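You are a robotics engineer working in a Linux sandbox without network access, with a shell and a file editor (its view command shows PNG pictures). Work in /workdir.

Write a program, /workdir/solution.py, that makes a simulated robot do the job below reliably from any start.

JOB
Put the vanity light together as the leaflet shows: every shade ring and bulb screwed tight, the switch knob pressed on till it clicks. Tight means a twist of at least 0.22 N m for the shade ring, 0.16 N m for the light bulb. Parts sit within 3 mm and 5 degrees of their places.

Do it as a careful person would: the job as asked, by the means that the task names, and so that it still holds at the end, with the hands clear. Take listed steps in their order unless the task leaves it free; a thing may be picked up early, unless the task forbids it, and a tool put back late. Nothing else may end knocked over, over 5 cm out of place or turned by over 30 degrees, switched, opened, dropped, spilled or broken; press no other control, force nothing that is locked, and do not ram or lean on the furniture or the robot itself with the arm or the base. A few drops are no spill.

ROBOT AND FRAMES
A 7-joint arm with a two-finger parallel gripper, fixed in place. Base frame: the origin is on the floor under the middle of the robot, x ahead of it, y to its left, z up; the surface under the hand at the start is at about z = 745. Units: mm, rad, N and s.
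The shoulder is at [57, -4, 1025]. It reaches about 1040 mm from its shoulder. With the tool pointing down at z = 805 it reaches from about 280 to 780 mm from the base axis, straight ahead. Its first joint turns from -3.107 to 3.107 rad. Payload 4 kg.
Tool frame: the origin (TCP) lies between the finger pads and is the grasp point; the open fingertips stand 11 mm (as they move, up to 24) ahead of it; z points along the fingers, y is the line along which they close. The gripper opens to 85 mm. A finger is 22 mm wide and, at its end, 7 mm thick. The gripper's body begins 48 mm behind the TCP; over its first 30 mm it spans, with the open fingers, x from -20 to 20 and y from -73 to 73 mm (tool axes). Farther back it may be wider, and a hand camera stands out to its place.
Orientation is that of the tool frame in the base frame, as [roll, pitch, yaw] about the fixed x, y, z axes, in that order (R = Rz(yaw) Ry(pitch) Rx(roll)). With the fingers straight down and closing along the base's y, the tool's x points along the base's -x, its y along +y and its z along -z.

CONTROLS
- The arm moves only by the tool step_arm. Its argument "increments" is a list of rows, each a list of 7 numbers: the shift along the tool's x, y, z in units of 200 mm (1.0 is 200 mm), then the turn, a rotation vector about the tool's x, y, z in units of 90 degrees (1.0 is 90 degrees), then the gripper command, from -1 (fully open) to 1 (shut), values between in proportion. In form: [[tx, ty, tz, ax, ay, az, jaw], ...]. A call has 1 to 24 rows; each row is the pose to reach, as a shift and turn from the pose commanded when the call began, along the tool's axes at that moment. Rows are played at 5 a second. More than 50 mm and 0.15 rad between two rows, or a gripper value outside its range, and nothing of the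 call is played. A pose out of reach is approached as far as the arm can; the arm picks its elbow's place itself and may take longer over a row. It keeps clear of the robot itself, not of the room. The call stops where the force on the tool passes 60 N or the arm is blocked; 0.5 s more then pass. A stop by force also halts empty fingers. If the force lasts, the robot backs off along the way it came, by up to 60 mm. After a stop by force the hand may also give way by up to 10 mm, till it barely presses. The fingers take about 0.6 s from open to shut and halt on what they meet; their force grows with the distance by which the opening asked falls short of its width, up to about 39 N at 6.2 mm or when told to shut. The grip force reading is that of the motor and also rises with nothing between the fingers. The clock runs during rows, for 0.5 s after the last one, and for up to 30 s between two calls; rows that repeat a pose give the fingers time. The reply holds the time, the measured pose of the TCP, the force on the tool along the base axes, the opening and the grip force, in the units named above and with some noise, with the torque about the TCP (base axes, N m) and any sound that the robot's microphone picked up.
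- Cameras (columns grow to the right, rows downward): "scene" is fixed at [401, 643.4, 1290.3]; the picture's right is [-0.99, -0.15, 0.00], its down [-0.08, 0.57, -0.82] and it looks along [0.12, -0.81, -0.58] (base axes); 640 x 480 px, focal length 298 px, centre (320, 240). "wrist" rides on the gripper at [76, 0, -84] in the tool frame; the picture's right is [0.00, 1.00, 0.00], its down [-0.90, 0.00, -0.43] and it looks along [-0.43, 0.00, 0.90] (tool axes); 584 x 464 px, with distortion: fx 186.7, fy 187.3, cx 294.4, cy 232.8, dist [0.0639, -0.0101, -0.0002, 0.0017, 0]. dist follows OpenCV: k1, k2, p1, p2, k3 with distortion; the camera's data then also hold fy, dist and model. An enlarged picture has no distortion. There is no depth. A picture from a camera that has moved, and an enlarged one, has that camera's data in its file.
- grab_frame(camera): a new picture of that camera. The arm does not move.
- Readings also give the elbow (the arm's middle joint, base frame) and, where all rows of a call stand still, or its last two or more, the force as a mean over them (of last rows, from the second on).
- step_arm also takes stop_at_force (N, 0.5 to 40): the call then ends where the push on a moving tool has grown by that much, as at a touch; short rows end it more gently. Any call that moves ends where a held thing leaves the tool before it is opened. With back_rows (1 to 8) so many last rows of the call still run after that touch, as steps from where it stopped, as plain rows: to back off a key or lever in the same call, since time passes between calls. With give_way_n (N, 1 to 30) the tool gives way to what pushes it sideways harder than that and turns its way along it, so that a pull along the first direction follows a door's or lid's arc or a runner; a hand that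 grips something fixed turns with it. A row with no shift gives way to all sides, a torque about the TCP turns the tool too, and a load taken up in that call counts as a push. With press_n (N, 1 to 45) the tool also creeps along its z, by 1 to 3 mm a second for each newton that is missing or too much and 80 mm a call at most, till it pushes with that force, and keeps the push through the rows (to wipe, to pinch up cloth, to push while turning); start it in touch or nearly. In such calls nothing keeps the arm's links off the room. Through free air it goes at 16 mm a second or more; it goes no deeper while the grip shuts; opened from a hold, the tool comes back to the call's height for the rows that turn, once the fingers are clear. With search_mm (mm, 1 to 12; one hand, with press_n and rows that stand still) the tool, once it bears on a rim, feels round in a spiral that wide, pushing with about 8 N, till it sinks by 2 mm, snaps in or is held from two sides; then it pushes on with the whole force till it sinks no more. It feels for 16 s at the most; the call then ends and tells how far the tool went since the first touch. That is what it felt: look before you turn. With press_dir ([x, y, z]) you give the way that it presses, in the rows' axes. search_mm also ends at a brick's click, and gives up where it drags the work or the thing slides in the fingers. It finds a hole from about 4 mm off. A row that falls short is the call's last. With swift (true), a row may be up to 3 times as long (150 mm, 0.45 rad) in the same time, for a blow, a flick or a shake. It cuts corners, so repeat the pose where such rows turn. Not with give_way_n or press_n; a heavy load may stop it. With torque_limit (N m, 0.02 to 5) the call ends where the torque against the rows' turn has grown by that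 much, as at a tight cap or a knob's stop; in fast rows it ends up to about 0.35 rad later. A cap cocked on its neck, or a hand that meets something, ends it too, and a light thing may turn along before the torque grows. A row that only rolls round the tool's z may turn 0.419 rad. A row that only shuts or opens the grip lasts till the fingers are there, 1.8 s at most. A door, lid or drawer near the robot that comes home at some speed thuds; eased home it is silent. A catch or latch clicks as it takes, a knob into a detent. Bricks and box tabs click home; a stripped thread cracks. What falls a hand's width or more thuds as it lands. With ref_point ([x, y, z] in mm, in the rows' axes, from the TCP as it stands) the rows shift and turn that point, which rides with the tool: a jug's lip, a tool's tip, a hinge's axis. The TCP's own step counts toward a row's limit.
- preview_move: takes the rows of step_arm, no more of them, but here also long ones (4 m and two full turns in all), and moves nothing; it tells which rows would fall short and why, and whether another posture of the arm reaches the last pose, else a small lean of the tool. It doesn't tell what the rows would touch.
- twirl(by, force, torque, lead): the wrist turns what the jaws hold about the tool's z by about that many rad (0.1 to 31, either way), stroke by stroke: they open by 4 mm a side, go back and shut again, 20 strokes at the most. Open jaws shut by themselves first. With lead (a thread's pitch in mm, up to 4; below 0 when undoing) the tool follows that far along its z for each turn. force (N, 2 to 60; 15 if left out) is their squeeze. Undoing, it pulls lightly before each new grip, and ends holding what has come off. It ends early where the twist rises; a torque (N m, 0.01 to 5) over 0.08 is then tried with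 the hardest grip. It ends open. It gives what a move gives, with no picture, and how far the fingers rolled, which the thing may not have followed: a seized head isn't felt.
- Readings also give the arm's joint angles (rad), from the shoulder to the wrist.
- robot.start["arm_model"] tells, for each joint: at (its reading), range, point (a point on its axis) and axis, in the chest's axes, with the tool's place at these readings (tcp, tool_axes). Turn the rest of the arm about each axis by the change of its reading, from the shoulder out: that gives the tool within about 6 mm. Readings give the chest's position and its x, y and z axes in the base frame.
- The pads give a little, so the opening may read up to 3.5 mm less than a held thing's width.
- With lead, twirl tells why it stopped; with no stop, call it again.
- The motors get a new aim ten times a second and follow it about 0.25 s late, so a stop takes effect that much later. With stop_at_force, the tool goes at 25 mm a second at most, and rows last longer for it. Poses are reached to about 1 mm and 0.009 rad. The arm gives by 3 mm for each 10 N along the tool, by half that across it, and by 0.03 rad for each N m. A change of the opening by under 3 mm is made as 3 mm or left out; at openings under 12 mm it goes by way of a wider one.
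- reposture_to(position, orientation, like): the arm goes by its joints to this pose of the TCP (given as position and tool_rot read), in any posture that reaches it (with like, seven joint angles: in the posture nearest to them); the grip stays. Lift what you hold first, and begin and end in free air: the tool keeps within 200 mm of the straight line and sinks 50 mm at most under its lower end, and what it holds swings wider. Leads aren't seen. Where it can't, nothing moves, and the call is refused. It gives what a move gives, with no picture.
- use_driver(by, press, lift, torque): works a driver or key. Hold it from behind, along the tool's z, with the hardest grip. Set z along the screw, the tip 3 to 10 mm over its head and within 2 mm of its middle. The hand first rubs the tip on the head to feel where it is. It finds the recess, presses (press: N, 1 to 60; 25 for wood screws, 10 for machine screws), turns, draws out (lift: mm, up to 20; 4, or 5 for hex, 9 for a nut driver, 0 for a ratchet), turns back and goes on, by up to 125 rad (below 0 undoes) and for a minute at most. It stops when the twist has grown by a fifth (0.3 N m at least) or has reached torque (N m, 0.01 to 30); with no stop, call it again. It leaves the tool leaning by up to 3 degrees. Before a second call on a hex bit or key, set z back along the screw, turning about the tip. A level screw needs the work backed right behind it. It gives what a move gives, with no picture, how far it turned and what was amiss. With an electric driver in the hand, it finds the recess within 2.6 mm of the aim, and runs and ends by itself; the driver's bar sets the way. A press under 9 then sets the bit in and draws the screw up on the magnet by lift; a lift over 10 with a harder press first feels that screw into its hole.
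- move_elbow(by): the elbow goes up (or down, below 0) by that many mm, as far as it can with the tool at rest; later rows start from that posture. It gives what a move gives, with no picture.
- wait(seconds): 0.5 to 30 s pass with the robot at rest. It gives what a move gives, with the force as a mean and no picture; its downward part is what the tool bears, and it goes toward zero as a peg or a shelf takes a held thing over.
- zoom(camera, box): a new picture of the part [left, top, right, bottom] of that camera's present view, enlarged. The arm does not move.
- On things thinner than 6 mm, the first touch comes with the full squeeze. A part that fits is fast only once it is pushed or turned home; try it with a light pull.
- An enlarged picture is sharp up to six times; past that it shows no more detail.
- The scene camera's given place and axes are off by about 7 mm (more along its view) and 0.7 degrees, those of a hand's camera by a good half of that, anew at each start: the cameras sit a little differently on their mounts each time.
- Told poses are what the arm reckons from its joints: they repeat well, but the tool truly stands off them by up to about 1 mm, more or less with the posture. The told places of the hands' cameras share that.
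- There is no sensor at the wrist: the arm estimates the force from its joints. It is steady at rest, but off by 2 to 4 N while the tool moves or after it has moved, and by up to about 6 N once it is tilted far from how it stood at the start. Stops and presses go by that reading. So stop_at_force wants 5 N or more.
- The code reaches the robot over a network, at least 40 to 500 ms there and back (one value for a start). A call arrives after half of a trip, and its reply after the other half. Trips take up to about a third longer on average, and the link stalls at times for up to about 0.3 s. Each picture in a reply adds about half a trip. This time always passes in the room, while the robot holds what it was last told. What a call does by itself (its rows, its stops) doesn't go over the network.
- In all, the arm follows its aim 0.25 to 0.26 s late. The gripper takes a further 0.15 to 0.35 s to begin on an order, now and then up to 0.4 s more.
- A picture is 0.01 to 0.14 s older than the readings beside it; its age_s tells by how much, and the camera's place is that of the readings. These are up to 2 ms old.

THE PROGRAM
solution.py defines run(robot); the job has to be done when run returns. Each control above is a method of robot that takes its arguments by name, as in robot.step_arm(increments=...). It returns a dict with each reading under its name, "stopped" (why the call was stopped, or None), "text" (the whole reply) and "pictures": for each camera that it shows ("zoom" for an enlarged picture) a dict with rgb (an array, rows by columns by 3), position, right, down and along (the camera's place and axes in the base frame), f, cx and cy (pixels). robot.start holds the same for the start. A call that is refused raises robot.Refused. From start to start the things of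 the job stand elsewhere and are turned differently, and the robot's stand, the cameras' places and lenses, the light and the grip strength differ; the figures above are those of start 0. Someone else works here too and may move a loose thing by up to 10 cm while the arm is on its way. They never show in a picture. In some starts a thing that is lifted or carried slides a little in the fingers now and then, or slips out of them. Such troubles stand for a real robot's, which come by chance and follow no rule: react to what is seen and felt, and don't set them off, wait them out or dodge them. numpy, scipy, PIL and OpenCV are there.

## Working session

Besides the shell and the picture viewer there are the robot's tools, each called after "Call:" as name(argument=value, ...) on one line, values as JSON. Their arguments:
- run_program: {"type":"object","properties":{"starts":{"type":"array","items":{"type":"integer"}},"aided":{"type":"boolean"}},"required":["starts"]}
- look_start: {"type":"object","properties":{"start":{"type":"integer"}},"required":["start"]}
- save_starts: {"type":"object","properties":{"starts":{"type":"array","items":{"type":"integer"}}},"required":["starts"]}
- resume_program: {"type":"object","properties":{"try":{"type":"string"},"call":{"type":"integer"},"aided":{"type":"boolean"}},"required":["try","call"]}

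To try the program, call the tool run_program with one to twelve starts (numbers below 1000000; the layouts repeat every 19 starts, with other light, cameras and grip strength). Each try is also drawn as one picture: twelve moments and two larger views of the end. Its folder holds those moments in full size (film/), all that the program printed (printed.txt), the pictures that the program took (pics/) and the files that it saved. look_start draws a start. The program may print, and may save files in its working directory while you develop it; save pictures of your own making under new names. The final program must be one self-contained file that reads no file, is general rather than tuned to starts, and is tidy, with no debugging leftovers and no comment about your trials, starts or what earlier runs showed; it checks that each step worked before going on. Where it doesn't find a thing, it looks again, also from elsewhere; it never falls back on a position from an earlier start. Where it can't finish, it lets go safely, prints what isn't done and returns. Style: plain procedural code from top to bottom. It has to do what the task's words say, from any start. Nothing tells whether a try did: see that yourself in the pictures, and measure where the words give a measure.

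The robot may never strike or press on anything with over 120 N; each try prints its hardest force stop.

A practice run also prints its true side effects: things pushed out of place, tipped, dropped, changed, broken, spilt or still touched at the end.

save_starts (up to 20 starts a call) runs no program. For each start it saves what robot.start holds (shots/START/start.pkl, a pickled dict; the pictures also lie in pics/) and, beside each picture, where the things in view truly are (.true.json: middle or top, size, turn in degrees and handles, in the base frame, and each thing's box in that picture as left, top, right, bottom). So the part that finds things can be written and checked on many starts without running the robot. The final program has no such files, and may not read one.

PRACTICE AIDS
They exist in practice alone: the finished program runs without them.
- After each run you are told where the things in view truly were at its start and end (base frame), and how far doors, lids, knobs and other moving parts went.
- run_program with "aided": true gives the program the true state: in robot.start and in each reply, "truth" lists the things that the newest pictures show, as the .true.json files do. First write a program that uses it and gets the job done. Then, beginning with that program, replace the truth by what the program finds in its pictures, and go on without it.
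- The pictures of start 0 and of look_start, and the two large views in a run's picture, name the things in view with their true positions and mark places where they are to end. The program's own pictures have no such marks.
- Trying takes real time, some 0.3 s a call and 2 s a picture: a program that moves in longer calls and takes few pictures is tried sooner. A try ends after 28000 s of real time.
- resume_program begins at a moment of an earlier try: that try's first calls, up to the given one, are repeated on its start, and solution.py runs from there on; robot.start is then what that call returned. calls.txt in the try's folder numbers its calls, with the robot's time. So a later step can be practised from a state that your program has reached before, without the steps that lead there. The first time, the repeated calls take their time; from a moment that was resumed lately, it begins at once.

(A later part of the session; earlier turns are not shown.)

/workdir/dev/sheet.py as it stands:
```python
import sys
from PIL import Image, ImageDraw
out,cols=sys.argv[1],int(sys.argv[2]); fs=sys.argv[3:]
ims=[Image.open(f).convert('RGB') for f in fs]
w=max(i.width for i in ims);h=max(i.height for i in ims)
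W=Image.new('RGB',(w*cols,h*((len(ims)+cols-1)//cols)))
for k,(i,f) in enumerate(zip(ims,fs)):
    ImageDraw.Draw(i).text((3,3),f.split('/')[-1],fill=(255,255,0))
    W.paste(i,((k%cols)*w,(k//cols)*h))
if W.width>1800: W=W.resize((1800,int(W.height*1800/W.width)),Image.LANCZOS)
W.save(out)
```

```bash
cd /workdir; cat dev/p4.py dev/dbg.py dev/scen2.py dev/lg.sh
```

```text
# ---------------------------------------------------------------- planning

HARD = 6.0


def obstacles(without=(), extra=()):
    things = [(thing.kind, thing.pose) for thing in job.parts + [job.holder]
              if not thing.lost and not any(thing is other for other in [job.held, *without])]
    things += [('bar', job.bar), ('leaflet', job.leaflet), *extra]
    return np.vstack([placed(pose, surface(kind)) for kind, pose in things if pose is not None])


def box_clearance(pose, boxes, points):
    """The least distance, up to 30, from these boxes to the points and to the table."""
    over_table = placed(pose, corners(boxes))[..., 2].min() - job.table
    local = (points - pose[:3, 3]) @ pose[:3, :3]
    local = local[((local > boxes[:, 0].min(axis=0) - 30) & (local < boxes[:, 1].max(axis=0) + 30)).all(axis=1), None]
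    outside = np.maximum(np.maximum(boxes[:, 0] - local, local - boxes[:, 1]), 0)
    return min(over_table, np.sqrt((outside ** 2).sum(axis=2).min(initial=900.0)))


def clearance(tool, points, gap, load=None):
    """Room left round the hand, and round its load: (kind, pose in the tool frame)."""
    room = box_clearance(tool, hand_boxes(round(gap)), points)
    return room if load is None else min(room, box_clearance(tool @ load[1], part_boxes(load[0]), points))


def routes(start, end, points, gap, load=None, roll=None):
    """Ways from start to end that keep clear of everything, the more direct and lower ones first."""
    def clear(poses, room):
        return all(clearance(pose, points, gap, load) >= room for pose in poses)

    leaving, arriving = (min(clearance(pose, points, gap, load), 8) for pose in (start, end))
    if arriving < 1:
        return
    near = distance(start, end) < 130 and angle_between(start, end) < 0.6
    if near and clear(in_steps([start, end], 10), max(min(leaving, arriving) - 2, 0.5)):
        yield [end]
    first, last = polar(start), polar(end)
    first[5] += 0 if roll is None else wrapped(first[5] - roll) + roll - first[5]
    turns = [0, -2 * pi * np.sign(last[5] - first[5])] if abs(last[5] - first[5]) > 2.5 else [0]
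    lowest = max(min(first[2], last[2]), job.table + 130 * (load is None))
    for extra, inward, upright in product(turns, (0, 120), (False, True)):
        for height in np.arange(lowest, job.table + 440, 20):
            mixes = np.linspace(first, last + [0, 0, 0, 0, 0, extra], 7)
            mixes[:, 2] = np.maximum(mixes[:, 2], height)
            mixes[1:-1, 1] -= inward
            mixes[2:-2, 3:5] *= not upright
            level = [within_reach(from_polar(*mix)) for mix in mixes]
            if clear(level, 18) and clear(in_steps(level, 25, 0.2), 18):
                if (clear(in_steps([start, level[0]], 10), leaving - 3)
                        and clear(in_steps([level[-1], end], 10), max(arriving - 3, 0.5))):
                    yield level + [end]
                break


def load_in_hand():
    return None if job.held is None else (job.held.kind, job.hold)


def way_to(pose, onward=()):
    """A clear way to the pose that the arm can follow, and go on from through further poses; or None."""
    ways = routes(job.tool, pose, obstacles(), job.gap, load_in_hand(), job.joints[6])
    return next((way for way in ways if can_follow([*way, *onward])), None)


def go_clear():
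    """Raise the hand well over everything, drawn in toward the robot."""
    azimuth, radius, height, _, _, twist = polar(job.tool)
    high = from_polar(azimuth, np.clip(radius, 380, 500), max(height, job.table + 300), twist=np.clip(twist, -2, 2))
    way = way_to(high)
    if way is None:
        follow([within_reach(shift(z=max(job.table + 300 - height, 0)) @ job.tool)])
        reposture(high)
    else:
        follow(way)


def unwind(pose):
    """Go high up and, by the joints, into the posture that suits this pose."""
    go_clear()
    azimuth, radius, _, *turns = polar(pose)
    reposture(within_reach(from_polar(azimuth, np.clip(radius, 380, 560), job.table + 330, *turns)))


def travel(pose, onward=()):
    way = way_to(pose, onward)
    if way is None:
        unwind(pose)
        way = way_to(pose, onward)
    if way is None:
        raise RuntimeError('no clear way for the arm')
    follow(way)


def strain(pose):
    """How awkward a pose is for the arm (inf: out of reach, or outside the area known to be free)."""
    span = norm(wrist(pose))
    outside = job.area[:, :2] @ (wrist(pose) + job.shoulder)[:2] + job.area[:, 2]
    if not 258 < span < 730 or pose[2, 2] > -0.3 or outside.max() > 130:
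        return np.inf
    swivel, flex, roll = joint_angles(pose)[4:]
    if abs(flex) > 1.95 or abs(roll) > 2.85:
        return np.inf
    return ((max(span - 700, 295 - span, 0) / 35) ** 2 + (roll / 2.7) ** 4 + (swivel / 2.0) ** 4 + 0.5 * (flex < 0)
            + 0.5 * (abs(flex) < 0.25) * abs(swivel) + (tilt(pose) / 0.8) ** 2 + max(outside.max(), 0) / 100)


def best_poses(poses, rise, points, gap, count, biases=0):
    """The easiest of these poses for the open hand to come to and go from, each with its cost."""
    boxes = hand_boxes(round(gap)).copy()
    boxes[:, 0, 2] -= 50
    extremes = corners(hand_boxes(round(gap))).reshape(-1, 3)
    costs = biases + np.array([strain(pose) if (extremes @ pose[2, :3]).min() + pose[2, 3] > job.table + 3 else np.inf
                               for pose in poses])
    found = []
    for index in np.argsort(costs)[:np.isfinite(costs).sum()]:
        pose = poses[index]
        if len(found) >= count and costs[index] > sorted(f[0] for f in found)[count - 1]:
            break
        if all(250 < norm(wrist(other)) < 733 for other in (pose @ shift(z=-30), shift(z=rise) @ pose)):
            room = box_clearance(pose, boxes, points)
            if room > 2:
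                found.append((costs[index] + (max(8 - room, 0) / 4) ** 2, pose))
    return sorted(found, key=lambda f: f[0])[:count]


def shade_hold(lean, flip, skew):
    """The tool on a shade's wall: leaning along the wall, and skewed from it toward the outside."""
    wall = shift(0, 65.5, 60) @ turn(x=radians(-20))
    return wall @ shift(-6 * round(lean), 0, -18) @ turn(x=-skew) @ turn(y=lean) @ DOWN @ turn(z=flip) @ shift(z=-10)


@lru_cache(maxsize=None)
def holds(kind):
    """The ways to hold a part: (cost, the tool's pose in the part's frame before the fingers shut, and after)."""
    if kind == 'shade':
        return [(abs(lean) + 3 * skew + 0.8 * (skew > 0), shade_hold(lean, flip, skew), shade_hold(lean, flip, 0))
                for lean in radians([0, 15, -15, 30, -30]) for flip in (0, pi) for skew in radians([0, 12, 22])]
    if kind == 'bulb':
        # Leaning below 0, the globe hides the bulb's base from the camera.
        # Shallow holds clear the holder's top, but leave the globe little room to slide.
        ways = [(4.0 * (lean < 0) + 2 * abs(skew) + risk, turn(y=lean) @ turn(x=skew) @ DOWN @ shift(z=-depth))
                for lean in radians([0, *range(9, 85, 10), *range(-29, -85, -10)])
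                for skew in radians([0, 16, -16]) for depth, risk in ((5, 0.0), (9, 1.0), (14.5, 3.5))]
        ways += [(depth - 12, turn(z=roll) @ turn(y=lean) @ DOWN @ shift(z=-depth))
                 for lean in radians([78, -78]) for roll in radians([0, 5, 10]) for depth in (17, 19, 20.7)]
    else:
        height, depth = {'knob': (7, 11), 'ring': (7, 12.5)}[kind]
        ways = [(1.5 * abs(lean), shift(z=height) @ turn(y=lean) @ DOWN @ shift(z=-depth))
                for lean in radians([0, 5, -5, 12, -12, 20, -20, 30, -30, 45, -45, 60, -60])]
        # A slanting hold from either end gives the part a quarter turn on the table.
        height, depth = {'knob': (1, 24), 'ring': (5, 14)}[kind]
        ways += [(3.0, turn(x=end) @ shift(z=height) @ turn(y=lean) @ DOWN @ shift(z=-depth))
                 for lean in radians([33, -33, 45, -45, 57, -57]) for end in (0, pi)]
        # A square hold, by the sides or by the ends, shifts it as it lies.
        by_ends = {'knob': 17, 'ring': 31}[kind]
        ways += [(cost, turn(y=pi / 2) @ turn(z=twist + flip) @ DOWN @ shift(z=-depth))
                 for cost, twist, depth in ((3.0, 0, 17), (4.0, pi / 2, by_ends)) for flip in (0, pi)]
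    return [(cost, hold, hold) for cost, hold in ways]


def spun(kind, pose, hold):
    """The tool's poses for one hold on a part, for all turns of the part that look alike."""
    count = 6 if kind == 'shade' else 24
    return [pose @ turn(z=2 * pi * k / count) @ hold for k in range(count)]


def transfers(part, goal, rise, now=None, then=None):
    """(cost, hold, hold once shut, tool pose to take the part, tool pose to put it at the goal), cheapest first."""
    now = obstacles() if now is None else now
    then = obstacles([part]) if then is None else then
    opening, options = PARTS[part.kind].opening, []
    for cost, hold, shut in holds(part.kind):
        cost += sum(1.5 for tried in part.tried if angle_between(hold, tried) < 0.3)
        picks = best_poses(spun(part.kind, part.pose, hold), 25, now, opening, 2)
        places = best_poses(spun(part.kind, goal, shut), rise, then, opening, 3) if picks else []
        options += [(cost + a + b + 0.1 * abs(polar(pick)[5] - polar(place)[5]), hold, shut, pick, place)
                    for (a, pick), (b, place) in product(picks, places)]
    return sorted(options, key=lambda option: option[0])


def backed_off(pick):
    return within_reach(pick @ shift(z=-85))


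def choose_transfer(part, goal, rise):
    """The cheapest transfer whose whole way the arm can follow: (way there, hold, shut, pick, place), or None."""
    approaches = {}
    for _, hold, shut, pick, place in transfers(part, goal, rise)[:60]:
        load, lifted = (part.kind, inv(shut)), shift(z=25) @ pick
        if id(pick) not in approaches:
            approaches[id(pick)] = way_to(backed_off(pick), [pick, lifted])
        there = approaches[id(pick)]
        if there is not None:
            for carry in routes(lifted, shift(z=rise) @ place, obstacles([part]), PARTS[part.kind].width, load):
                if can_follow(there + [pick, lifted] + carry + [place]):
                    return there, hold, shut, pick, place
    return None


def hiding_points(kind):
    """The points of a held part that block the view; a shade's glass does not."""
    return surface(kind)[surface(kind)[:, 2] < 5] if kind == 'shade' else surface(kind)


def viewpoint(near, target, radius):
    """Go to a pose close to near from which the camera looks down on a level circle, past the fingers and their load."""
    probe = SimpleNamespace(tool=np.eye(4), f=187.0, centre=np.array([294.0, 233.0]), clear=np.zeros((464, 584), np.uint8))
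    probe.clear[50:330, 70:-70] = 1
    hide_hand(probe, job.gap, load_in_hand())
    rim, points = placed(target, circle(radius, 0, 6)[:, :3]), obstacles()
    offsets = [offset + [0, 0, z] for offset in grid(90, 90, 15) for z in range(0, 106, 15)]
    poses = (shift(*offset) @ near for offset in sorted(offsets, key=lambda offset: norm(offset * [1, 1, 1.5])))
    views = (pose for pose in poses
             if (pose @ job.mount)[2, 3] - target[2, 3] > 0.6 * apart(pose @ job.mount, target)
             and in_view(probe, project(probe, placed(inv(pose), rim))).all()
             and 262 < norm(wrist(pose)) < 728 and clearance(pose, points, job.gap, load_in_hand()) > 12)
    for count, pose in zip(range(10), views):
        if count == 4:
            unwind(pose)
        way = way_to(pose)
        if way is not None:
            return follow(way)
    raise RuntimeError('found no place to look from')


import pickle, time, traceback, sys
np.set_printoptions(precision=2, suppress=True, linewidth=200, legacy='1.25')
_L = SimpleNamespace(n=0, t=0, calls=0, f=None, g=None, t0=time.time(), truth=[])
_N = {'knob': 'switch knob', 'shade': 'glass shade', 'ring': 'shade ring', 'bulb': 'light bulb', 'globe': 'light bulb'}
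def _true(kind, pose):
    c = placed(pose, {'shade': [0, 0, 30], 'bulb': [0, 0, -18], 'globe': [0, 0, -18]}.get(kind, [0, 0, 0]))
    ts = [t for t in _L.truth if t['name'] == _N.get(kind)]
    if not ts: return ''
    t = min(ts, key=lambda t: norm(t['centre'] - c))
    return f' | true-est {np.round(t["centre"] - c, 1)} tilt {t["tilt"]} est {np.degrees(tilt(pose)):.0f}'
def log(*a, dbg=None, at=None):
    s = f'[{_L.calls} {_L.t:.0f}s] ' + ' '.join(str(np.round(x, 2) if isinstance(x, float) else x) for x in a)
    if at is not None: s += _true(*at)
    if dbg is not None:
        pic, kind, pose = dbg
        s += _true(kind, pose)
        im = (pic.smooth ** 2 * 255).astype(np.uint8); im[pic.clear == 0] //= 2
        e = outline(kind, pose, camera(pic)[:3, 3], 2.)
        for u in project(pic, placed(pose, e[:, :3])): cv2.circle(im, tuple(int(round(v)) for v in np.clip(u, -999, 999)), 1, (255, 0, 0), -1)
        cv2.imwrite(f'd{_L.calls:03d}_{a[0]}_{kind}.jpg', im[..., ::-1])
    _L.f.write(s + '\n'); _L.f.flush()
class _R:
    def __init__(s, r): s.r = r; s.start = r.start; s.Refused = r.Refused
    def __getattr__(s, n):
        def f(**k):
            r = getattr(s.r, n)(**k); _L.calls += 1; _L.t = r.get('time_s', _L.t)
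            if r.get('truth'): _L.truth = r['truth']
            if n == 'zoom':
                z = dict(r['pictures']['zoom']); z['rgb'] = cv2.imencode('.png', z['rgb'])[1]
                pickle.dump(dict(shot=z, truth=r.get('truth'), job={a: b for a, b in vars(job).items() if a != 'robot'}, stack=[f.name for f in traceback.extract_stack()]), open(f'z{_L.calls:03d}.pkl', 'wb'))
            fr = sys._getframe(1); st = []
            while fr and len(st) < 4: st.append(fr.f_code.co_name); fr = fr.f_back
            if n != 'preview_move':
                _L.g.write(f'{_L.calls} {_L.t:.1f} {n} {"<".join(st)} {({a: b for a, b in k.items() if a != "increments"})} rows {len(k.get("increments", []))} p {r.get("position")} F {r.get("force")} T {r.get("torque")} gap {r.get("finger_gap")} ff {r.get("finger_force")} q {r.get("joint angles")} {r.get("stopped")} {r.get("heard")}\n')
                if n == 'zoom' and r.get('truth'): _L.g.write('    ' + '; '.join(f'{t["name"].split()[-1]} {[int(v) for v in t["centre"]]} {t["yaw"]:.0f} {t["tilt"]}' for t in r['truth'] if t['name'] in list(_N.values()) + ['lamp bar', 'bulb holder', 'leaflet']) + '\n')
                _L.g.flush()
            if n != 'twirl' and (r.get('stopped') or r.get('heard')): log('  >>', n, str(r.get('stopped'))[:70], r.get('heard'), r.get('position'), r.get('force'), r.get('finger_gap'))
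            if n == 'twirl' and r.get('heard'): log('  >> heard', r['heard'])
            if 'would fall short' in r: log('  preview:', r['would fall short'][:150])
            return r
        return f
def print(*a):
    import builtins; log('PRINT', *a); builtins.print(*a)
    if 'rouble' in a[0] or 'Stopped' in a[0]: log(' / '.join(f'{f.name}:{f.lineno}' for f in traceback.extract_tb(sys.exc_info()[2])), 'q', job.joints)
_run = run
def run(robot):
    _L.f = open('log.txt', 'w'); _L.g = open('trace.txt', 'w')
    try: _run(_R(robot))
    finally: log('end; real', round(time.time() - _L.t0), 'cpu', round(time.process_time()))


_tight = screw_tight
def screw_tight(part):
    _tight(part)
    about = PARTS[part.kind]
    if part.socket != 1: return
    grip = place_pose(part.kind, part.socket, about.home)[:3, 3] + [0, 0, about.turn_at]
    tw = polar(job.tool)[5]
    follow([pointing_down(grip + [0, 0, 25], tw), pointing_down(grip, tw)], stride=10)
    set_fingers(0.0)
    base = job.tool; ts = []
    for a in [0, 0] + list(np.arange(1, 15) * 0.006) + [0.12, 0.2, 0.3]:
        r = play([base @ turn(z=-a)] * 3); ts.append(round(r['torque'][2], 2))
    log('UNDO', part.kind, np.array(ts) - ts[1])
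    set_fingers(about.opening + 10)
    follow([pointing_down(grip + [0, 0, r], tw) for r in (25, 50)], stride=10)
    part.pose = place_pose(part.kind, part.socket, about.home)
    _tight(part)
#!/bin/bash
# lg.sh RUNDIR [from] [to] : compact log
awk -v a=${2:-0} -v b=${3:-99999} '{n=substr($1,2)+0; if(n>=a&&n<=b) print}' /workdir/runs/$1/log.txt | sed 's/  */ /g; s/the force on the tool changed by as much as was asked.*None \[/touch [/; s/the twist at the wrist rose to the torque asked for/TIGHT/; s/array//g' | cut -c1-210 | uniq
```

```bash
cd /workdir; ls runs/026_start96 | head -20; sed -n 1,90p runs/026_start96/log.txt | cut -c1-220
```

```text
calls.txt
d063_hold_knob.jpg
d064_place_stem.jpg
d085_hold_knob.jpg
d086_place_stem.jpg
d143_inspect_knob.jpg
d155_inspect_knob.jpg
d160_inspect_knob.jpg
d169_inspect_knob.jpg
d174_inspect_knob.jpg
d180_inspect_knob.jpg
d189_inspect_knob.jpg
d208_hold_shade.jpg
d209_place_mouth.jpg
d218_inspect_shade.jpg
d237_hold_shade.jpg
d238_place_mouth.jpg
d247_inspect_shade.jpg
d266_hold_shade.jpg
d267_place_mouth.jpg
[40 69s] stem {0: 0.1044776119402985, 2: 0.8208955223880597} 744.81 [ 77.23  -2.68 -85.99]
[40 69s]    candidate holder 0.89 [460. 139. 744.] 0.0
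[40 69s]    candidate holder 0.6 [460. 215. 744.] 0.0
[40 69s]    candidate holder 0.35 [631. 108. 745.] 0.0
[40 69s]    candidate knob 0.77 [730. -71. 756.] 0.0
[40 69s] stock [('knob', array([730., -71.])), ('shade', array([802., 597.])), ('shade', array([476., 689.])), ('shade', array([ 494., -133.])), ('ring', array([480., 430.])), ('ring', array([483., 345.])), ('ring', arra
[45 92s] track [0, 1, 2]
[45 92s]    bar [0.03 0.11] 0.04 100.09
[45 92s] bring knob [(0.2, array([730., -71.]), 0)]
[50 99s] confirm knob 1.0 [-0.9   0.61 -0.02]
[50 99s] confirm knob 1.0 [-0.  0.  0.]
[53 102s] plan knob pick [ -0.11 672.46 773.78   0.     0.    -0.16] place [  0.03 556.29 802.21  -0.     0.    -0.03] hold [0. 0. 0.] 18.0
[55 105s] confirm knob 0.95 [ 0.07  0.15 -0.03]
[63 122s] hold knob 0.88 [-0.1  -0.12  0.52] [ 0.01 -0.02 -0.  ]
[64 122s] place knob [-0.01  0.04  0.  ] -0.0
[68 128s]   >> step_arm stopped in row 11: the force on the tool changed by as much as was ask None [616.7, 17.7, 808.7] [0.2, -0.4, 0.8] 23.6
[68 128s] put on knob [0.93 0.18 6.82]
[71 133s]   >> step_arm stopped in row 9: the force on the tool changed by as much as was aske None [617.3, 17.4, 809.1] [0.8, 1.1, 0.9] 23.6
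[71 133s] put on knob [ 1.53 -0.12  7.22]
[74 138s]   >> step_arm stopped in row 9: the force on the tool changed by as much as was aske None [617.0, 17.3, 807.1] [-1.3, -3.7, 0.7] 23.6
[74 138s] put on knob [ 1.23 -0.22  5.22]
[77 144s]   >> step_arm stopped in row 9: the force on the tool changed by as much as was aske None [615.7, 17.8, 807.0] [0.5, -0.2, 0.8] 23.6
[77 144s] put on knob [-0.07  0.28  5.12]
[80 148s]   >> step_arm stopped in row 8: the force on the tool changed by as much as was aske None [615.3, 17.7, 806.9] [1.5, 0.1, 0.5] 23.6
[80 148s] put on knob [-0.47  0.18  5.02]
[85 153s] hold knob 0.49 [ 0.03 -0.05 -0.32] [ 0.  0. -0.]
[86 153s] place knob [-3.62  0.09  0.  ] -0.14
[90 159s]   >> step_arm stopped in row 9: the force on the tool changed by as much as was aske None [611.1, 17.0, 812.8] [0.9, -0.9, 0.6] 23.6
[90 159s] put on knob [-1.01 -0.55 11.23]
[93 164s]   >> step_arm stopped in row 11: the force on the tool changed by as much as was ask None [613.9, 17.3, 807.0] [-0.1, -0.2, 2.2] 23.6
[93 164s] put on knob [ 1.79 -0.25  5.43]
[96 169s]   >> step_arm stopped in row 7: the force on the tool changed by as much as was aske None [613.7, 18.4, 809.5] [0.7, -0.6, 2.9] 23.6
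[96 169s] put on knob [1.59 0.85 7.93]
[99 174s]   >> step_arm stopped in row 10: the force on the tool changed by as much as was ask None [612.7, 17.9, 807.0] [1.2, -2.2, 1.6] 23.6
[99 174s] put on knob [0.59 0.35 5.43]
[102 179s]   >> step_arm stopped in row 9: the force on the tool changed by as much as was aske None [611.6, 18.0, 806.8] [-0.6, -3.1, 1.2] 23.6
[102 179s] put on knob [-0.51  0.45  5.23]
[105 184s]   >> step_arm stopped in row 8: the force on the tool changed by as much as was aske None [610.5, 17.8, 807.1] [0.3, 0.9, 0.7] 23.6
[105 184s] put on knob [-1.61  0.25  5.53]
[108 189s]   >> step_arm stopped in row 8: the force on the tool changed by as much as was aske None [610.6, 18.1, 807.0] [-0.1, 2.9, 1.5] 23.6
[108 189s] put on knob [-1.51  0.55  5.43]
[111 194s]   >> step_arm stopped in row 7: the force on the tool changed by as much as was aske None [612.6, 16.2, 810.1] [-0.8, 0.4, 1.2] 23.6
[111 194s] put on knob [ 0.49 -1.35  8.53]
[114 199s]   >> step_arm stopped in row 9: the force on the tool changed by as much as was aske None [612.1, 16.9, 809.5] [-0.2, -1.1, 0.6] 23.6
[114 199s] put on knob [-0.01 -0.65  7.93]
[117 204s]   >> step_arm stopped in row 8: the force on the tool changed by as much as was aske None [613.1, 17.0, 809.7] [0.3, -0.5, 0.8] 23.6
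[117 204s] put on knob [ 0.99 -0.55  8.13]
[120 208s]   >> step_arm stopped in row 8: the force on the tool changed by as much as was aske None [615.5, 17.8, 809.1] [0.2, 1.8, 1.0] 23.6
[120 208s] put on knob [3.39 0.25 7.53]
[123 214s]   >> step_arm stopped in row 9: the force on the tool changed by as much as was aske None [614.6, 18.5, 808.8] [-0.9, 0.7, 0.5] 23.6
[123 214s] put on knob [2.49 0.95 7.23]
[126 219s]   >> step_arm stopped in row 9: the force on the tool changed by as much as was aske None [613.7, 19.1, 808.5] [0.7, -0.2, 0.8] 23.6
[126 219s] put on knob [1.59 1.55 6.93]
[129 224s]   >> step_arm stopped in row 9: the force on the tool changed by as much as was aske None [612.2, 18.5, 807.8] [1.2, -3.0, 1.2] 23.6
[129 224s] put on knob [0.09 0.95 6.23]
[132 229s]   >> step_arm stopped in row 9: the force on the tool changed by as much as was aske None [611.1, 18.3, 806.7] [2.0, -2.9, 1.8] 23.6
[132 229s] put on knob [-1.01  0.75  5.13]
[135 234s]   >> step_arm stopped in row 9: the force on the tool changed by as much as was aske None [610.2, 18.3, 806.7] [-0.8, -1.1, 0.8] 23.6
[135 234s] put on knob [-1.91  0.75  5.13]
[138 239s]   >> step_arm stopped in row 9: the force on the tool changed by as much as was aske None [609.7, 18.1, 805.4] [0.1, 0.1, 1.4] 23.6
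[138 239s] put on knob [-2.41  0.55  3.83]
[143 245s] inspect knob 0.71 [-0.01 -0.28 11.38] [-0.43  0.07  0.03]
[148 255s] press 20 [ 1.12  0.18 -0.19] False
[149 257s]   >> step_arm None snap [613.6, 17.8, 817.8] [-8.6, -1.3, 32.7] 0.0
[149 257s] press 32 [ 1.32  0.18 -1.29] True
[155 264s] inspect knob 0.73 [-0.27 -0.04  8.14] [ 0.09  0.07 -0.01]
[155 264s] PRINT Trouble: the knob is not home.
[155 264s] attempt:1717 / next_step:1702 / finish:1667 q [0.14, 0.771, 0.197, 1.408, -0.168, 0.977, 0.101]
[160 270s] inspect knob 0.73 [-0.72 -0.14  9.7 ] [-0.13 -0.28 -0.02]
[169 284s] inspect knob 0.81 [-0.79 -0.17  8.77] [-0.03 -0.16 -0.01]
[169 284s] PRINT Trouble: the knob is not home.
[169 284s] attempt:1717 / next_step:1702 / finish:1667 q [0.161, 0.756, 0.19, 1.443, -0.152, 0.962, 0.075]
[174 290s] inspect knob 0.83 [-0.55 -4.5   1.43] [-0.41  0.1   0.05]
[177 294s] track [0, 1, 2]
[177 294s]    bar [-0.77  0.6 ] -1.07 100.09
[180 299s] inspect knob 0.97 [ 0.03 -0.27 -0.19] [-0.4  -0.1   0.01]
[189 312s] inspect knob 0.97 [-0.12 -0.35  0.02] [-0.43 -0.15  0.  ]
[192 317s] track [0, 1, 2]
[192 317s]    bar [-0.19  0.04] -0.02 100.02
[192 317s] bring shade [(3.5, array([802., 597.]), 0), (0.4, array([476., 689.]), 0), (0.4, array([ 494., -133.]), 2)]
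[195 322s] confirm shade 0.82 [ 0.33 -0.08  0.02]
[195 322s] confirm shade 0.82 [ 0. -0. -0.]
[198 325s] plan shade pick [  1.06 748.96 797.26  -0.16  -0.31   1.08] place [  0.72 654.13 831.29  -0.24  -0.26   0.83] hold [-20.   0.   0.] 81.82
[200 329s] confirm shade 0.92 [-0.65 -0.04  0.25]
[208 347s] hold shade 0.79 [-0.25  0.11  0.36] [-0.32 -0.25  0.01]
[209 347s] place shade [-0.12  0.31  0.  ] 0.16
[213 356s]   >> step_arm stopped in row 23: the force on the tool changed by as much as was ask None [551.8, 431.9, 831.7] [-0.8, -0.9, 0.3] 2.8
[213 356s] put on shade [ 0.86  0.52 -0.07]
[218 363s] inspect shade 0.75 [ 0.41 -0.53  0.2 ] [-0.03 -0.42 -0.13]
[221 369s] track [0, 1, 2]
```

```bash
cd /workdir; python3 dev/sheet.py v/a.png 2 runs/026_start96/d063_hold_knob.jpg runs/026_start96/d085_hold_knob.jpg runs/026_start96/d143_inspect_knob.jpg runs/026_start96/d180_inspect_knob.jpg; grep -h "hold knob\|put on knob" runs/02[3456]*/log.txt | cut -c1-140 | awk '{$1="";$2=""; print}' | head -120 | paste - - | cut -c1-200
```

```text
  hold knob 0.87 [-0.06 -0.21 0.08] [ 0.01 -0.01 0. ] | true-est [0.6 0.6 0.1] tilt 0 est 1	  put on knob [ 0.18 -0.27 -0.03]
  hold knob 0.87 [-0.28 -0.14 0.27] [0. 0. 0.] | true-est [ 0.1 -0.3 0.4] tilt 0 est 0	  put on knob [ 0.95 -0.4 9.28]
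  put on knob [ 0.95 -0.1 8.48]	  put on knob [1.05 0.9 8.88]
  put on knob [-0.05 0.5 7.28]	  put on knob [-0.25 0.4 -0.62]
  hold knob 0.94 [-0.12 0.13 -0.5 ] [-0.01 -0.02 -0. ] | true-est [-0.6 -0.5 -0.5] tilt 0 est 0	  put on knob [0.44 0.2 0.85]
  hold knob 0.79 [-0.1 0.11 -0.19] [-0.01 -0.01 -0. ] | true-est [-0.2 0.3 0. ] tilt 0 est 0	  put on knob [ 0.17 -0.21 0.14]
  hold knob 0.88 [ 0. -0.1 1.23] [ 0.01 -0. -0. ] | true-est [0.7 0.1 0.6] tilt 0 est 0	  put on knob [-1.25 -0.11 -3.58]
  hold knob 0.87 [-0.08 -0.11 -0.08] [ 0.01 -0.02 0. ] | true-est [-0.1 -0.3 0.4] tilt 1 est 1	  put on knob [ 0.2 -0.12 -0.05]
  hold knob 0.8 [-0.07 -0.04 0.01] [-0. -0.01 -0. ] | true-est [ 0.1 -0.3 -0.9] tilt 0 est 0	  put on knob [ 0.55 -0.93 0.25]
  hold knob 0.87 [-0.06 -0.02 -0.49] [-0.01 -0.02 -0. ] | true-est [0.5 1.3 0.2] tilt 0 est 0	  put on knob [ 0.74 -0.29 0.24]
  hold knob 0.91 [-0.26 0.03 0.08] [0. 0.01 0. ] | true-est [-0.4 0.3 -0.3] tilt 0 est 1	  put on knob [ 1.5 -0.23 7.79]
  put on knob [1.2 0.07 7.19]	  put on knob [ 1.4 -0.43 5.89]
  put on knob [ 0.4 -0.13 3.19]	  hold knob 0.9 [ 0.04 -0.52 1.26] [-0.02 -0. -0.02] | true-est [-0.1 1.1 -0.2] tilt 0 est 0
  put on knob [ 0.44 -0.33 -1.12]	  hold knob 0.86 [-0.04 -0.14 0.53] [ 0.01 -0. 0. ] | true-est [-0.1 0.2 -0.3] tilt 1 est 0
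  put on knob [ 0.24 -0.08 -1.68]	  hold knob 0.85 [-0.08 -0.1 0.54] [ 0.01 -0.01 -0. ] | true-est [-0.1 0.5 -0.2] tilt 0 est 0
  put on knob [0.31 0.06 0.07]	  hold knob 0.86 [-0.07 -0.07 1.45] [ 0. 0.01 -0. ] | true-est [-0.3 -0.2 0. ] tilt 0 est 0
  put on knob [ 0.39 -0.62 -0.39]	  hold knob 0.86 [-0.06 0.23 -0.32] [-0.02 -0.01 -0. ] | true-est [-0.1 -0.4 -0.6] tilt 0 est 0
  put on knob [ 0.83 -0.05 2.47]	  hold knob 0.85 [-0.04 0.3 -0. ] [-0.02 -0.01 -0. ] | true-est [-0.2 0.1 -1.2] tilt 0 est 0
  put on knob [0.22 0.01 0.15]	  hold knob 0.87 [-0.36 -0.04 0.52] [ 0.01 -0.02 0. ] | true-est [-0.2 -0.3 0.4] tilt 0 est 1
  put on knob [ 0.62 0.15 -1.9 ]	  hold knob 0.88 [-0.03 -0.17 -1.61] [0.01 0. 0. ] | true-est [ 1.3 0.6 -2.5] tilt 180 est 0
  put on knob [ 0.88 -0.63 12.2 ]	  put on knob [ 2.38 -0.13 12.1 ]
  put on knob [ 1.58 0.97 12. ]	  put on knob [ 0.48 1.57 12.1 ]
  put on knob [-0.52 1.07 12. ]	  hold knob 0.9 [ 0.02 -0.08 -0.25] [0. 0.01 0. ] | true-est [ 0.9 0.4 -3.2] tilt 180 est 0
  put on knob [ 0.18 -0.2 12.15]	  put on knob [ 2.08 0.6 12.25]
  put on knob [ 0.68 1.3 12.05]	  put on knob [ 0.48 1.1 12.05]
  put on knob [-0.02 1. 12.15]	  put on knob [-1.42 0.6 12.15]
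  put on knob [-0.82 -0. 12.05]	  put on knob [-0.42 -2.1 12.15]
  put on knob [ 0.48 -1.6 12.15]	  put on knob [ 2.18 -0.7 11.95]
  put on knob [ 3.58 -0.2 12.05]	  put on knob [ 3.08 1.6 12.05]
  put on knob [ 2.08 2.5 12.15]	  put on knob [ 0.48 3. 12.05]
  put on knob [-1.22 2.2 12.05]	  put on knob [-2.32 1.5 12.15]
  put on knob [-3.02 -0.1 12.05]	  put on knob [-3.12 -1.3 11.95]
  put on knob [-1.12 -3.3 11.75]	  put on knob [ 0.78 -2.8 11.85]
  put on knob [ 1.68 -2.2 11.75]	  put on knob [ 2.48 -1.2 11.85]
  hold knob 0.76 [-0.06 -0.15 -1.75] [ 0. 0.01 -0. ] | true-est [ 1.6 -0.7 -2.2] tilt 180 est 0	  put on knob [ 0.68 -0.25 11.73]
  put on knob [ 2.28 -0.05 12.03]	  put on knob [ 0.88 1.55 12.13]
  put on knob [ 0.48 1.15 11.83]	  put on knob [-0.52 1.15 12.03]
  hold knob 0.76 [-0.03 -0.08 -0.07] [-0. 0.01 0. ] | true-est [ 1.7 -0.6 -2.1] tilt 180 est 0	  put on knob [ 0.01 0.22 12.01]
  put on knob [ 2.61 -0.28 12.11]	  put on knob [ 1.11 1.32 11.81]
  put on knob [ 0.01 1.42 12.01]	  put on knob [-0.99 0.62 12.01]
  put on knob [-1.19 0.82 11.71]	  put on knob [-1.59 -0.58 12.01]
  put on knob [-0.89 -1.88 11.81]	  put on knob [-0.29 -1.68 11.81]
  put on knob [ 1.41 -1.28 11.81]	  put on knob [ 3.31 0.52 11.61]
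  put on knob [ 3.51 1.42 11.71]	  put on knob [ 1.31 3.12 11.71]
  put on knob [-0.39 3.52 11.81]	  put on knob [-1.79 2.72 11.61]
  put on knob [-2.89 1.62 11.71]	  put on knob [-2.59 -0.68 11.71]
  put on knob [-2.79 -1.98 11.61]	  put on knob [-0.59 -2.78 11.71]
  put on knob [-0.09 -2.78 11.51]	  put on knob [ 2.21 -2.88 11.61]
  put on knob [ 2.71 -0.88 11.61]	  hold knob 0.89 [ 0.02 -0.11 -0.9 ] [0. 0.02 0. ] | true-est [ 0.7 1. -1.6] tilt 179 est 0
  put on knob [ 0.52 -0.13 11.6 ]	  put on knob [ 1.92 0.27 11.5 ]
  put on knob [ 1.72 0.67 11.6 ]	  put on knob [ 0.52 1.57 11.7 ]
  put on knob [ 0.12 1.57 11.6 ]	  hold knob 0.89 [ 0.03 -0.1 -0.15] [0. 0.02 0. ] | true-est [ 0.6 1.4 -2.2] tilt 179 est 0
  put on knob [ 0.5 -0.38 11.46]	  put on knob [ 1.8 -0.18 11.56]
  put on knob [ 1.5 1.32 11.56]	  put on knob [ 1.3 1.72 11.66]
  put on knob [-0.5 1.82 11.46]	  put on knob [-0.6 0.62 11.36]
  put on knob [-1. -1.28 11.56]	  put on knob [-0.3 -1.58 11.36]
  put on knob [ 1. -0.88 11.46]	  put on knob [ 1.9 -0.98 11.36]
  put on knob [ 3.1 -0.18 11.26]	  put on knob [ 2.6 1.82 11.46]
  put on knob [ 2.2 2.42 11.36]	  put on knob [ 0.6 2.92 11.36]
  put on knob [-0.5 2.52 11.26]	  put on knob [-1.3 0.92 11.16]
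```

View /workdir/v/a.png

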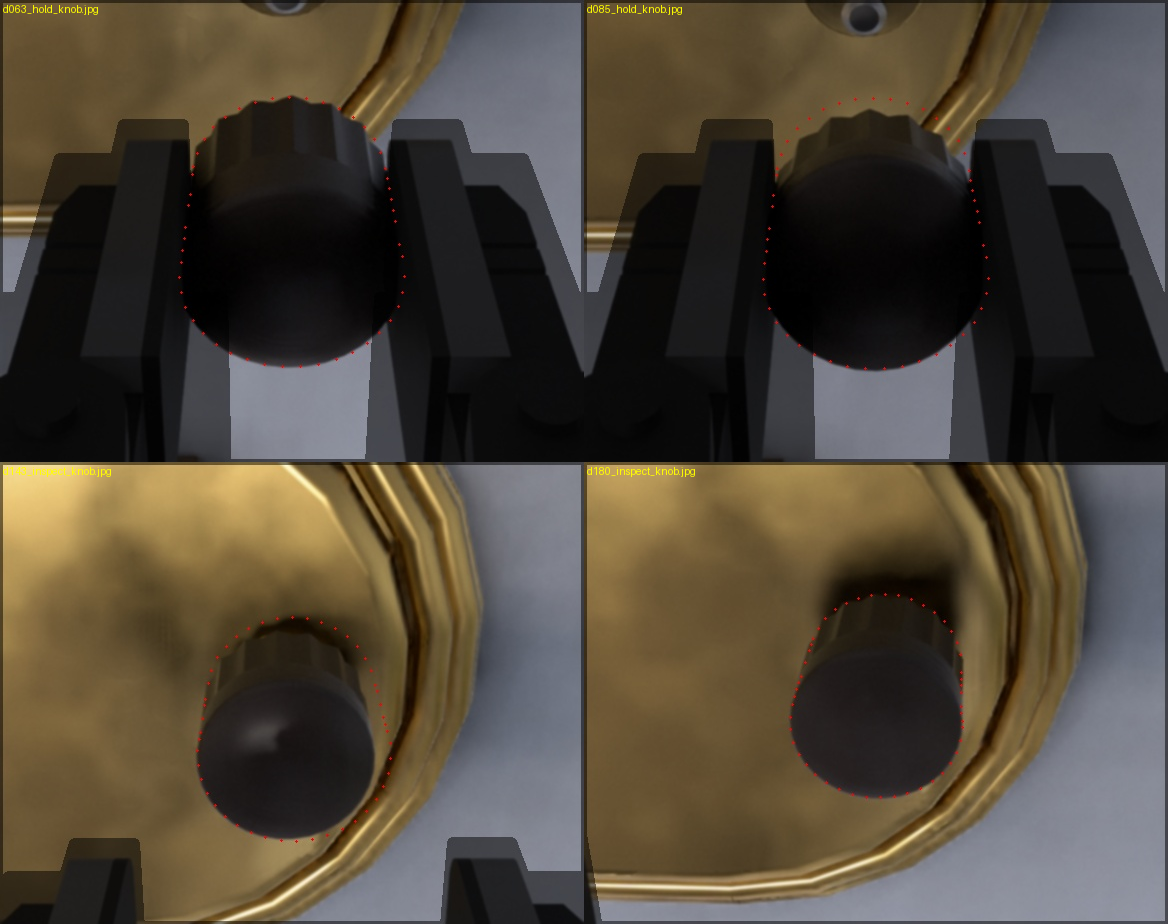

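```bash
cd /workdir; for r in runs/026_start*; do n=$(grep -m1 "put on knob" $r/log.txt | sed 's/^\[\([0-9]*\).*/\1/'); echo $r $(grep -m1 "put on knob" $r/log.txt | cut -c1-80); awk -v n=$n '$1>=n-3 && $1<=n' $r/trace.txt | sed 's/.* rows \([0-9]*\) p \(\[[^]]*\]\) F \(\[[^]]*\]\).*/   \1 \2 \3/' | paste - - - - ; done; grep -h "put on" runs/026*/log.txt | awk '{print $5}' | sort | uniq -c; for k in shade ring bulb; do grep -h "put on $k" runs/026*/log.txt | sed 's/.*\[\(.*\)\]/\1/' | awk -v k=$k '{n++; x+=$1; y+=$2; xx+=$1*$1; yy+=$2*$2; if($3>3.5) m++} END{print k, n, x/n, y/n, sqrt(xx/n), sqrt(yy/n), m}'; done
```

```text
runs/026_start100 [68 127s] put on knob [ 0.32 -0.01 8.1 ]
   3 [616.6, -82.1, 824.4] [-0.6, 0.8, 0.1]	   3 [617.0, -82.2, 821.9] [-0.8, 1.3, 0.4]	   13 [617.1, -82.3, 812.8] [-0.1, -0.6, 0.5]	
runs/026_start101 [91 197s] put on knob [-0.07 -0.01 -0.35]
   3 [684.9, -65.4, 822.5] [1.9, -1.5, 1.6]	   3 [684.7, -66.7, 820.2] [1.5, -1.1, 2.3]	   13 [684.6, -65.9, 802.5] [-2.3, -0.9, 11.9]	
runs/026_start102 [66 123s] put on knob [ 0.03 -0.24 -1.84]
   3 [712.3, -132.3, 821.9] [-4.3, 1.9, 0.9]	   3 [712.9, -132.6, 818.9] [-3.8, 1.4, -0.1]	   12 [712.6, -132.6, 800.1] [-6.1, 2.6, 7.7]	
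runs/026_start103 [68 119s] put on knob [-0.12 0.03 -0.21]
   3 [617.4, -205.5, 822.3] [-0.8, -1.4, 1.1]	   3 [617.4, -205.5, 819.6] [0.1, -1.1, 1.3]	   13 [616.9, -205.4, 802.3] [-1.1, 0.7, 12.2]	
runs/026_start105 [68 145s] put on knob [ 0.46 -0.41 -0.09]
   3 [614.9, -31.0, 821.3] [-0.4, 0.4, 2.0]	   3 [614.2, -31.7, 818.5] [-0.6, 1.5, 1.2]	   12 [615.0, -32.0, 801.5] [-3.8, 0.6, 12.8]	
runs/026_start106 [99 172s] put on knob [ 0.08 -0.2 -0.29]
   3 [668.9, 200.4, 821.7] [0.0, -0.6, -1.2]	   3 [668.9, 200.4, 820.0] [0.8, 0.5, -1.2]	   13 [668.9, 200.1, 802.2] [-2.9, -1.2, 8.1]	
runs/026_start96 [68 128s] put on knob [0.93 0.18 6.82]
   3 [615.8, 17.4, 822.1] [-0.3, -0.1, 2.0]	   3 [615.2, 17.3, 818.3] [0.5, -0.6, 1.3]	   12 [616.7, 17.7, 808.7] [0.2, -0.4, 0.8]	
runs/026_start97 [68 132s] put on knob [0.13 0.24 7.82]
   3 [644.4, -80.4, 823.1] [1.2, 1.3, 0.4]	   3 [643.9, -80.3, 819.6] [1.1, 1.3, 0.2]	   12 [644.0, -80.2, 810.9] [1.7, 2.2, 1.5]	
runs/026_start98 [68 126s] put on knob [ 0.52 -0.38 -0.18]
   3 [580.9, -66.2, 823.1] [1.0, -1.0, -1.6]	   3 [580.3, -67.5, 819.0] [1.1, -0.3, -0.5]	   12 [581.0, -67.6, 802.4] [-0.5, -0.1, 11.5]	
runs/026_start99 [68 120s] put on knob [-0.04 -0.19 7.7 ]
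   3 [590.2, -129.2, 823.0] [1.4, 0.3, -0.6]	   3 [591.4, -129.4, 821.2] [0.6, -0.7, -1.5]	   13 [590.7, -129.3, 811.4] [3.1, -0.3, -1.5]	
     30 bulb
     48 knob
     30 ring
     30 shade
shade 30 0.537 0.125333 0.598523 0.484871 
ring 30 0.202667 0.144333 0.324972 0.283167 1
bulb 30 0.0396667 -0.0586667 0.258721 0.367106 
```

```bash
cd /workdir; for s in 97 99 100; do echo == $s; grep "knob" runs/026_start$s/log.txt | grep "put on\|inspect\|hold \|place\|PRINT" | cut -c1-150; done; grep -h "put on knob" runs/02[0-5]*/log.txt | head -0; for r in runs/02[0-5]_start*; do [ -f $r/log.txt ] && echo $r $(grep "put on knob" $r/log.txt | head -5 | sed 's/.*knob//' | tr -s ' '); done | cut -c1-170
```

```text
== 97
[53 106s] plan knob pick [ -0.34 538.81 773.99   0.    -0.     0.11] place [ -0.14 588.85 802.42  -0.     0.     0.12] hold [0. 0. 0.] 18.0
[63 126s] hold knob 0.79 [-0.1   0.11  0.01] [-0.01 -0.01 -0.  ]
[64 126s] place knob [0.23 0.33 0.  ] 0.02
[68 132s] put on knob [0.13 0.24 7.82]
[71 138s] put on knob [ 2.03 -0.56  9.22]
[74 143s] put on knob [1.23 1.14 8.32]
[77 148s] put on knob [0.53 0.64 7.12]
[80 154s] put on knob [-0.17  0.44  0.42]
[86 161s] inspect knob 0.94 [-0.02 -0.19  1.  ] [-0.09 -0.28  0.01]
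[98 182s] inspect knob 0.94 [ 0.15 -0.26  0.1 ] [-0.3   0.04  0.  ]
== 99
[53 96s] plan knob pick [ -0.29 720.1  773.92   0.    -0.09   0.02] place [ -0.24 545.82 802.36   0.01  -0.09   0.1 ] hold [ 0. -5.  0.] 17.98
[63 114s] hold knob 0.9 [-0.32 -0.33  0.53] [ 0.01 -0.01  0.  ]
[64 114s] place knob [-0.23  0.11  0.  ] 0.02
[68 120s] put on knob [-0.04 -0.19  7.7 ]
[71 124s] put on knob [ 4.56 -1.09  6.7 ]
[74 129s] put on knob [ 1.96 -0.59  4.6 ]
[77 134s] put on knob [ 0.86 -0.49  4.5 ]
[80 139s] put on knob [-0.74  0.01  4.8 ]
[85 143s] hold knob 0.61 [ 0.05 -0.02  0.5 ] [-0.01  0.01 -0.  ]
[86 143s] place knob [-4.45  1.02  0.  ] 0.02
[90 149s] put on knob [ 1.8  -0.7   3.71]
[95 154s] inspect knob 1.0 [-0.1  -0.2   1.02] [-0.21  0.14  0.02]
[106 170s] inspect knob 0.97 [ 0.15 -0.13  0.72] [-0.23  0.07 -0.  ]
== 100
[53 102s] plan knob pick [ -0.3  615.42 773.86  -0.    -0.     0.04] place [ -0.15 560.98 802.29  -0.     0.     0.15] hold [0. 0. 0.] 18.0
[63 121s] hold knob 0.87 [-1.99  0.27  2.25] [-0.01  0.    0.  ]
[64 121s] place knob [-0.03 -0.05  0.  ] 0.08
[68 127s] put on knob [ 0.32 -0.01  8.1 ]
[71 132s] put on knob [ 2.02 -0.01  8.2 ]
[74 138s] put on knob [1.22 1.29 7.7 ]
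[77 143s] put on knob [0.32 1.79 7.  ]
[80 148s] put on knob [-0.48  0.99  6.3 ]
[85 152s] hold knob 0.9 [-0.05  0.07 -0.36] [ 0.01 -0.   -0.  ]
[86 152s] place knob [0.26 0.16 0.  ] 0.04
[90 159s] put on knob [ 0.9  -0.04  7.06]
[93 164s] put on knob [1.9  0.16 6.36]
[96 169s] put on knob [1.2  0.56 5.06]
[99 174s] put on knob [0.8  0.66 3.26]
[104 180s] inspect knob 0.97 [ 0.25 -0.32  0.83] [-0.11  0.12  0.01]
[115 197s] inspect knob 0.97 [ 0.15 -0.3   0.15] [-0.3  -0.03  0.01]
runs/020_start38 [-2.01 -0.16 -2.02]
runs/020_start39 [-2.02 0.42 -1.71]
runs/020_start40 [ 1.31 2.54 -3.68]
runs/020_start41 [-1.34 0.72 -2.34]
runs/020_start42 [-1.1 -0.09 1.91]
runs/020_start43 [-1.76 -0.14 -1.83]
runs/022_start44 [ 0.57 -0.24 0.53]
runs/022_start45 [ 0.22 -0.03 7.06] [ 1.42 -0.03 8.56] [1.02 0.97 8.76] [0.32 0.27 7.76] [-0.48 0.27 -0.94]
runs/022_start46 [ 0.51 -0.33 0.47]
runs/022_start48 [-0.02 -0.08 8.17] [ 1.98 0.42 10.37] [0.78 1.12 9.47] [0.38 1.02 9.27] [-0.92 0.42 7.67]
runs/022_start49 [-0.13 0.05 -0.25]
runs/022_start50 [-0.17 -0.32 8.49] [ 1.63 -0.52 10.09] [0.63 1.18 9.79] [-0.17 0.48 8.89] [-0.37 0.38 8.09]
runs/022_start51 [-0.7 -0.07 15.44] [ 1.2 0.13 15.74] [ 1. 1.33 15.94] [ 0. 1.93 15.74] [-1. 0.73 15.24]
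runs/022_start52 [ 0.02 -0.57 -0.04]
runs/022_start53 [0.15 0.01 0.32]
runs/022_start54 [ 0.04 -0.14 -0.13]
runs/022_start55 [0.77 0.35 8.62] [ 1.17 -0.25 9.32] [0.67 0.65 9.02] [0.47 0.55 8.32] [-0.53 0.15 7.92]
runs/022_start66 [ 0.17 -0.17 0.04]
runs/023_start56 [ 0.18 -0.27 -0.03]
runs/023_start57 [ 0.95 -0.4 9.28] [ 0.95 -0.1 8.48] [1.05 0.9 8.88] [-0.05 0.5 7.28] [-0.25 0.4 -0.62]
runs/023_start58 [0.44 0.2 0.85]
runs/023_start59 [ 0.17 -0.21 0.14]
runs/023_start60 [-1.25 -0.11 -3.58]
runs/023_start61 [ 0.2 -0.12 -0.05]
runs/023_start62 [ 0.55 -0.93 0.25]
runs/023_start64 [ 0.74 -0.29 0.24]
runs/023_start65 [ 1.5 -0.23 7.79] [1.2 0.07 7.19] [ 1.4 -0.43 5.89] [ 0.4 -0.13 3.19]
runs/023_start70 [ 0.44 -0.33 -1.12]
runs/023_start74 [ 0.24 -0.08 -1.68]
runs/023_start85
runs/024_start104 [0.31 0.06 0.07]
runs/024_start76 [ 0.39 -0.62 -0.39]
runs/024_start77 [ 0.83 -0.05 2.47]
runs/024_start78 [0.22 0.01 0.15]
runs/024_start79
runs/024_start80 [ 0.62 0.15 -1.9 ]
runs/024_start81 [ 0.88 -0.63 12.2 ] [ 2.38 -0.13 12.1 ] [ 1.58 0.97 12. ] [ 0.48 1.57 12.1 ] [-0.52 1.07 12. ]
runs/024_start82
runs/024_start83 [-0.05 -0.28 -1.13]
runs/024_start84
runs/025_start86 [ 1.68 -0.6 6.29] [ 1.38 -0.2 6.09] [ 1.48 -0.3 4.09] [0.48 0.2 3.99]
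runs/025_start87 [ 0.01 -0.25 7.56] [2.11 0.45 8.36] [ 1.21 -0.05 6.66] [0.51 0.15 2.86]
runs/025_start88 [-0.04 0.4 -0.37]
runs/025_start89 [ 0.37 -0.12 8.03] [ 1.87 -0.52 8.53] [ 0.87 -0.12 3.33]
runs/025_start90 [ 0.24 -0.17 0.11]
runs/025_start91 [ 0.33 -0.34 0.49]
runs/025_start92 [ 0.28 -0.37 8.44] [ 1.78 -0.07 10.14] [1.28 0.63 9.74] [0.18 0.53 9.74] [-0.52 -0.07 0.54]
runs/025_start93 [ 0.01 -0.06 8.26] [ 4.11 -1.36 7.46] [ 2.81 -0.46 5.46] [ 0.91 -0.56 4.66] [-0.69 0.04 4.86]
runs/025_start94 [ 0.24 -0.18 -0.31]
runs/025_start95 [-0.02 0.09 -0.08]
```

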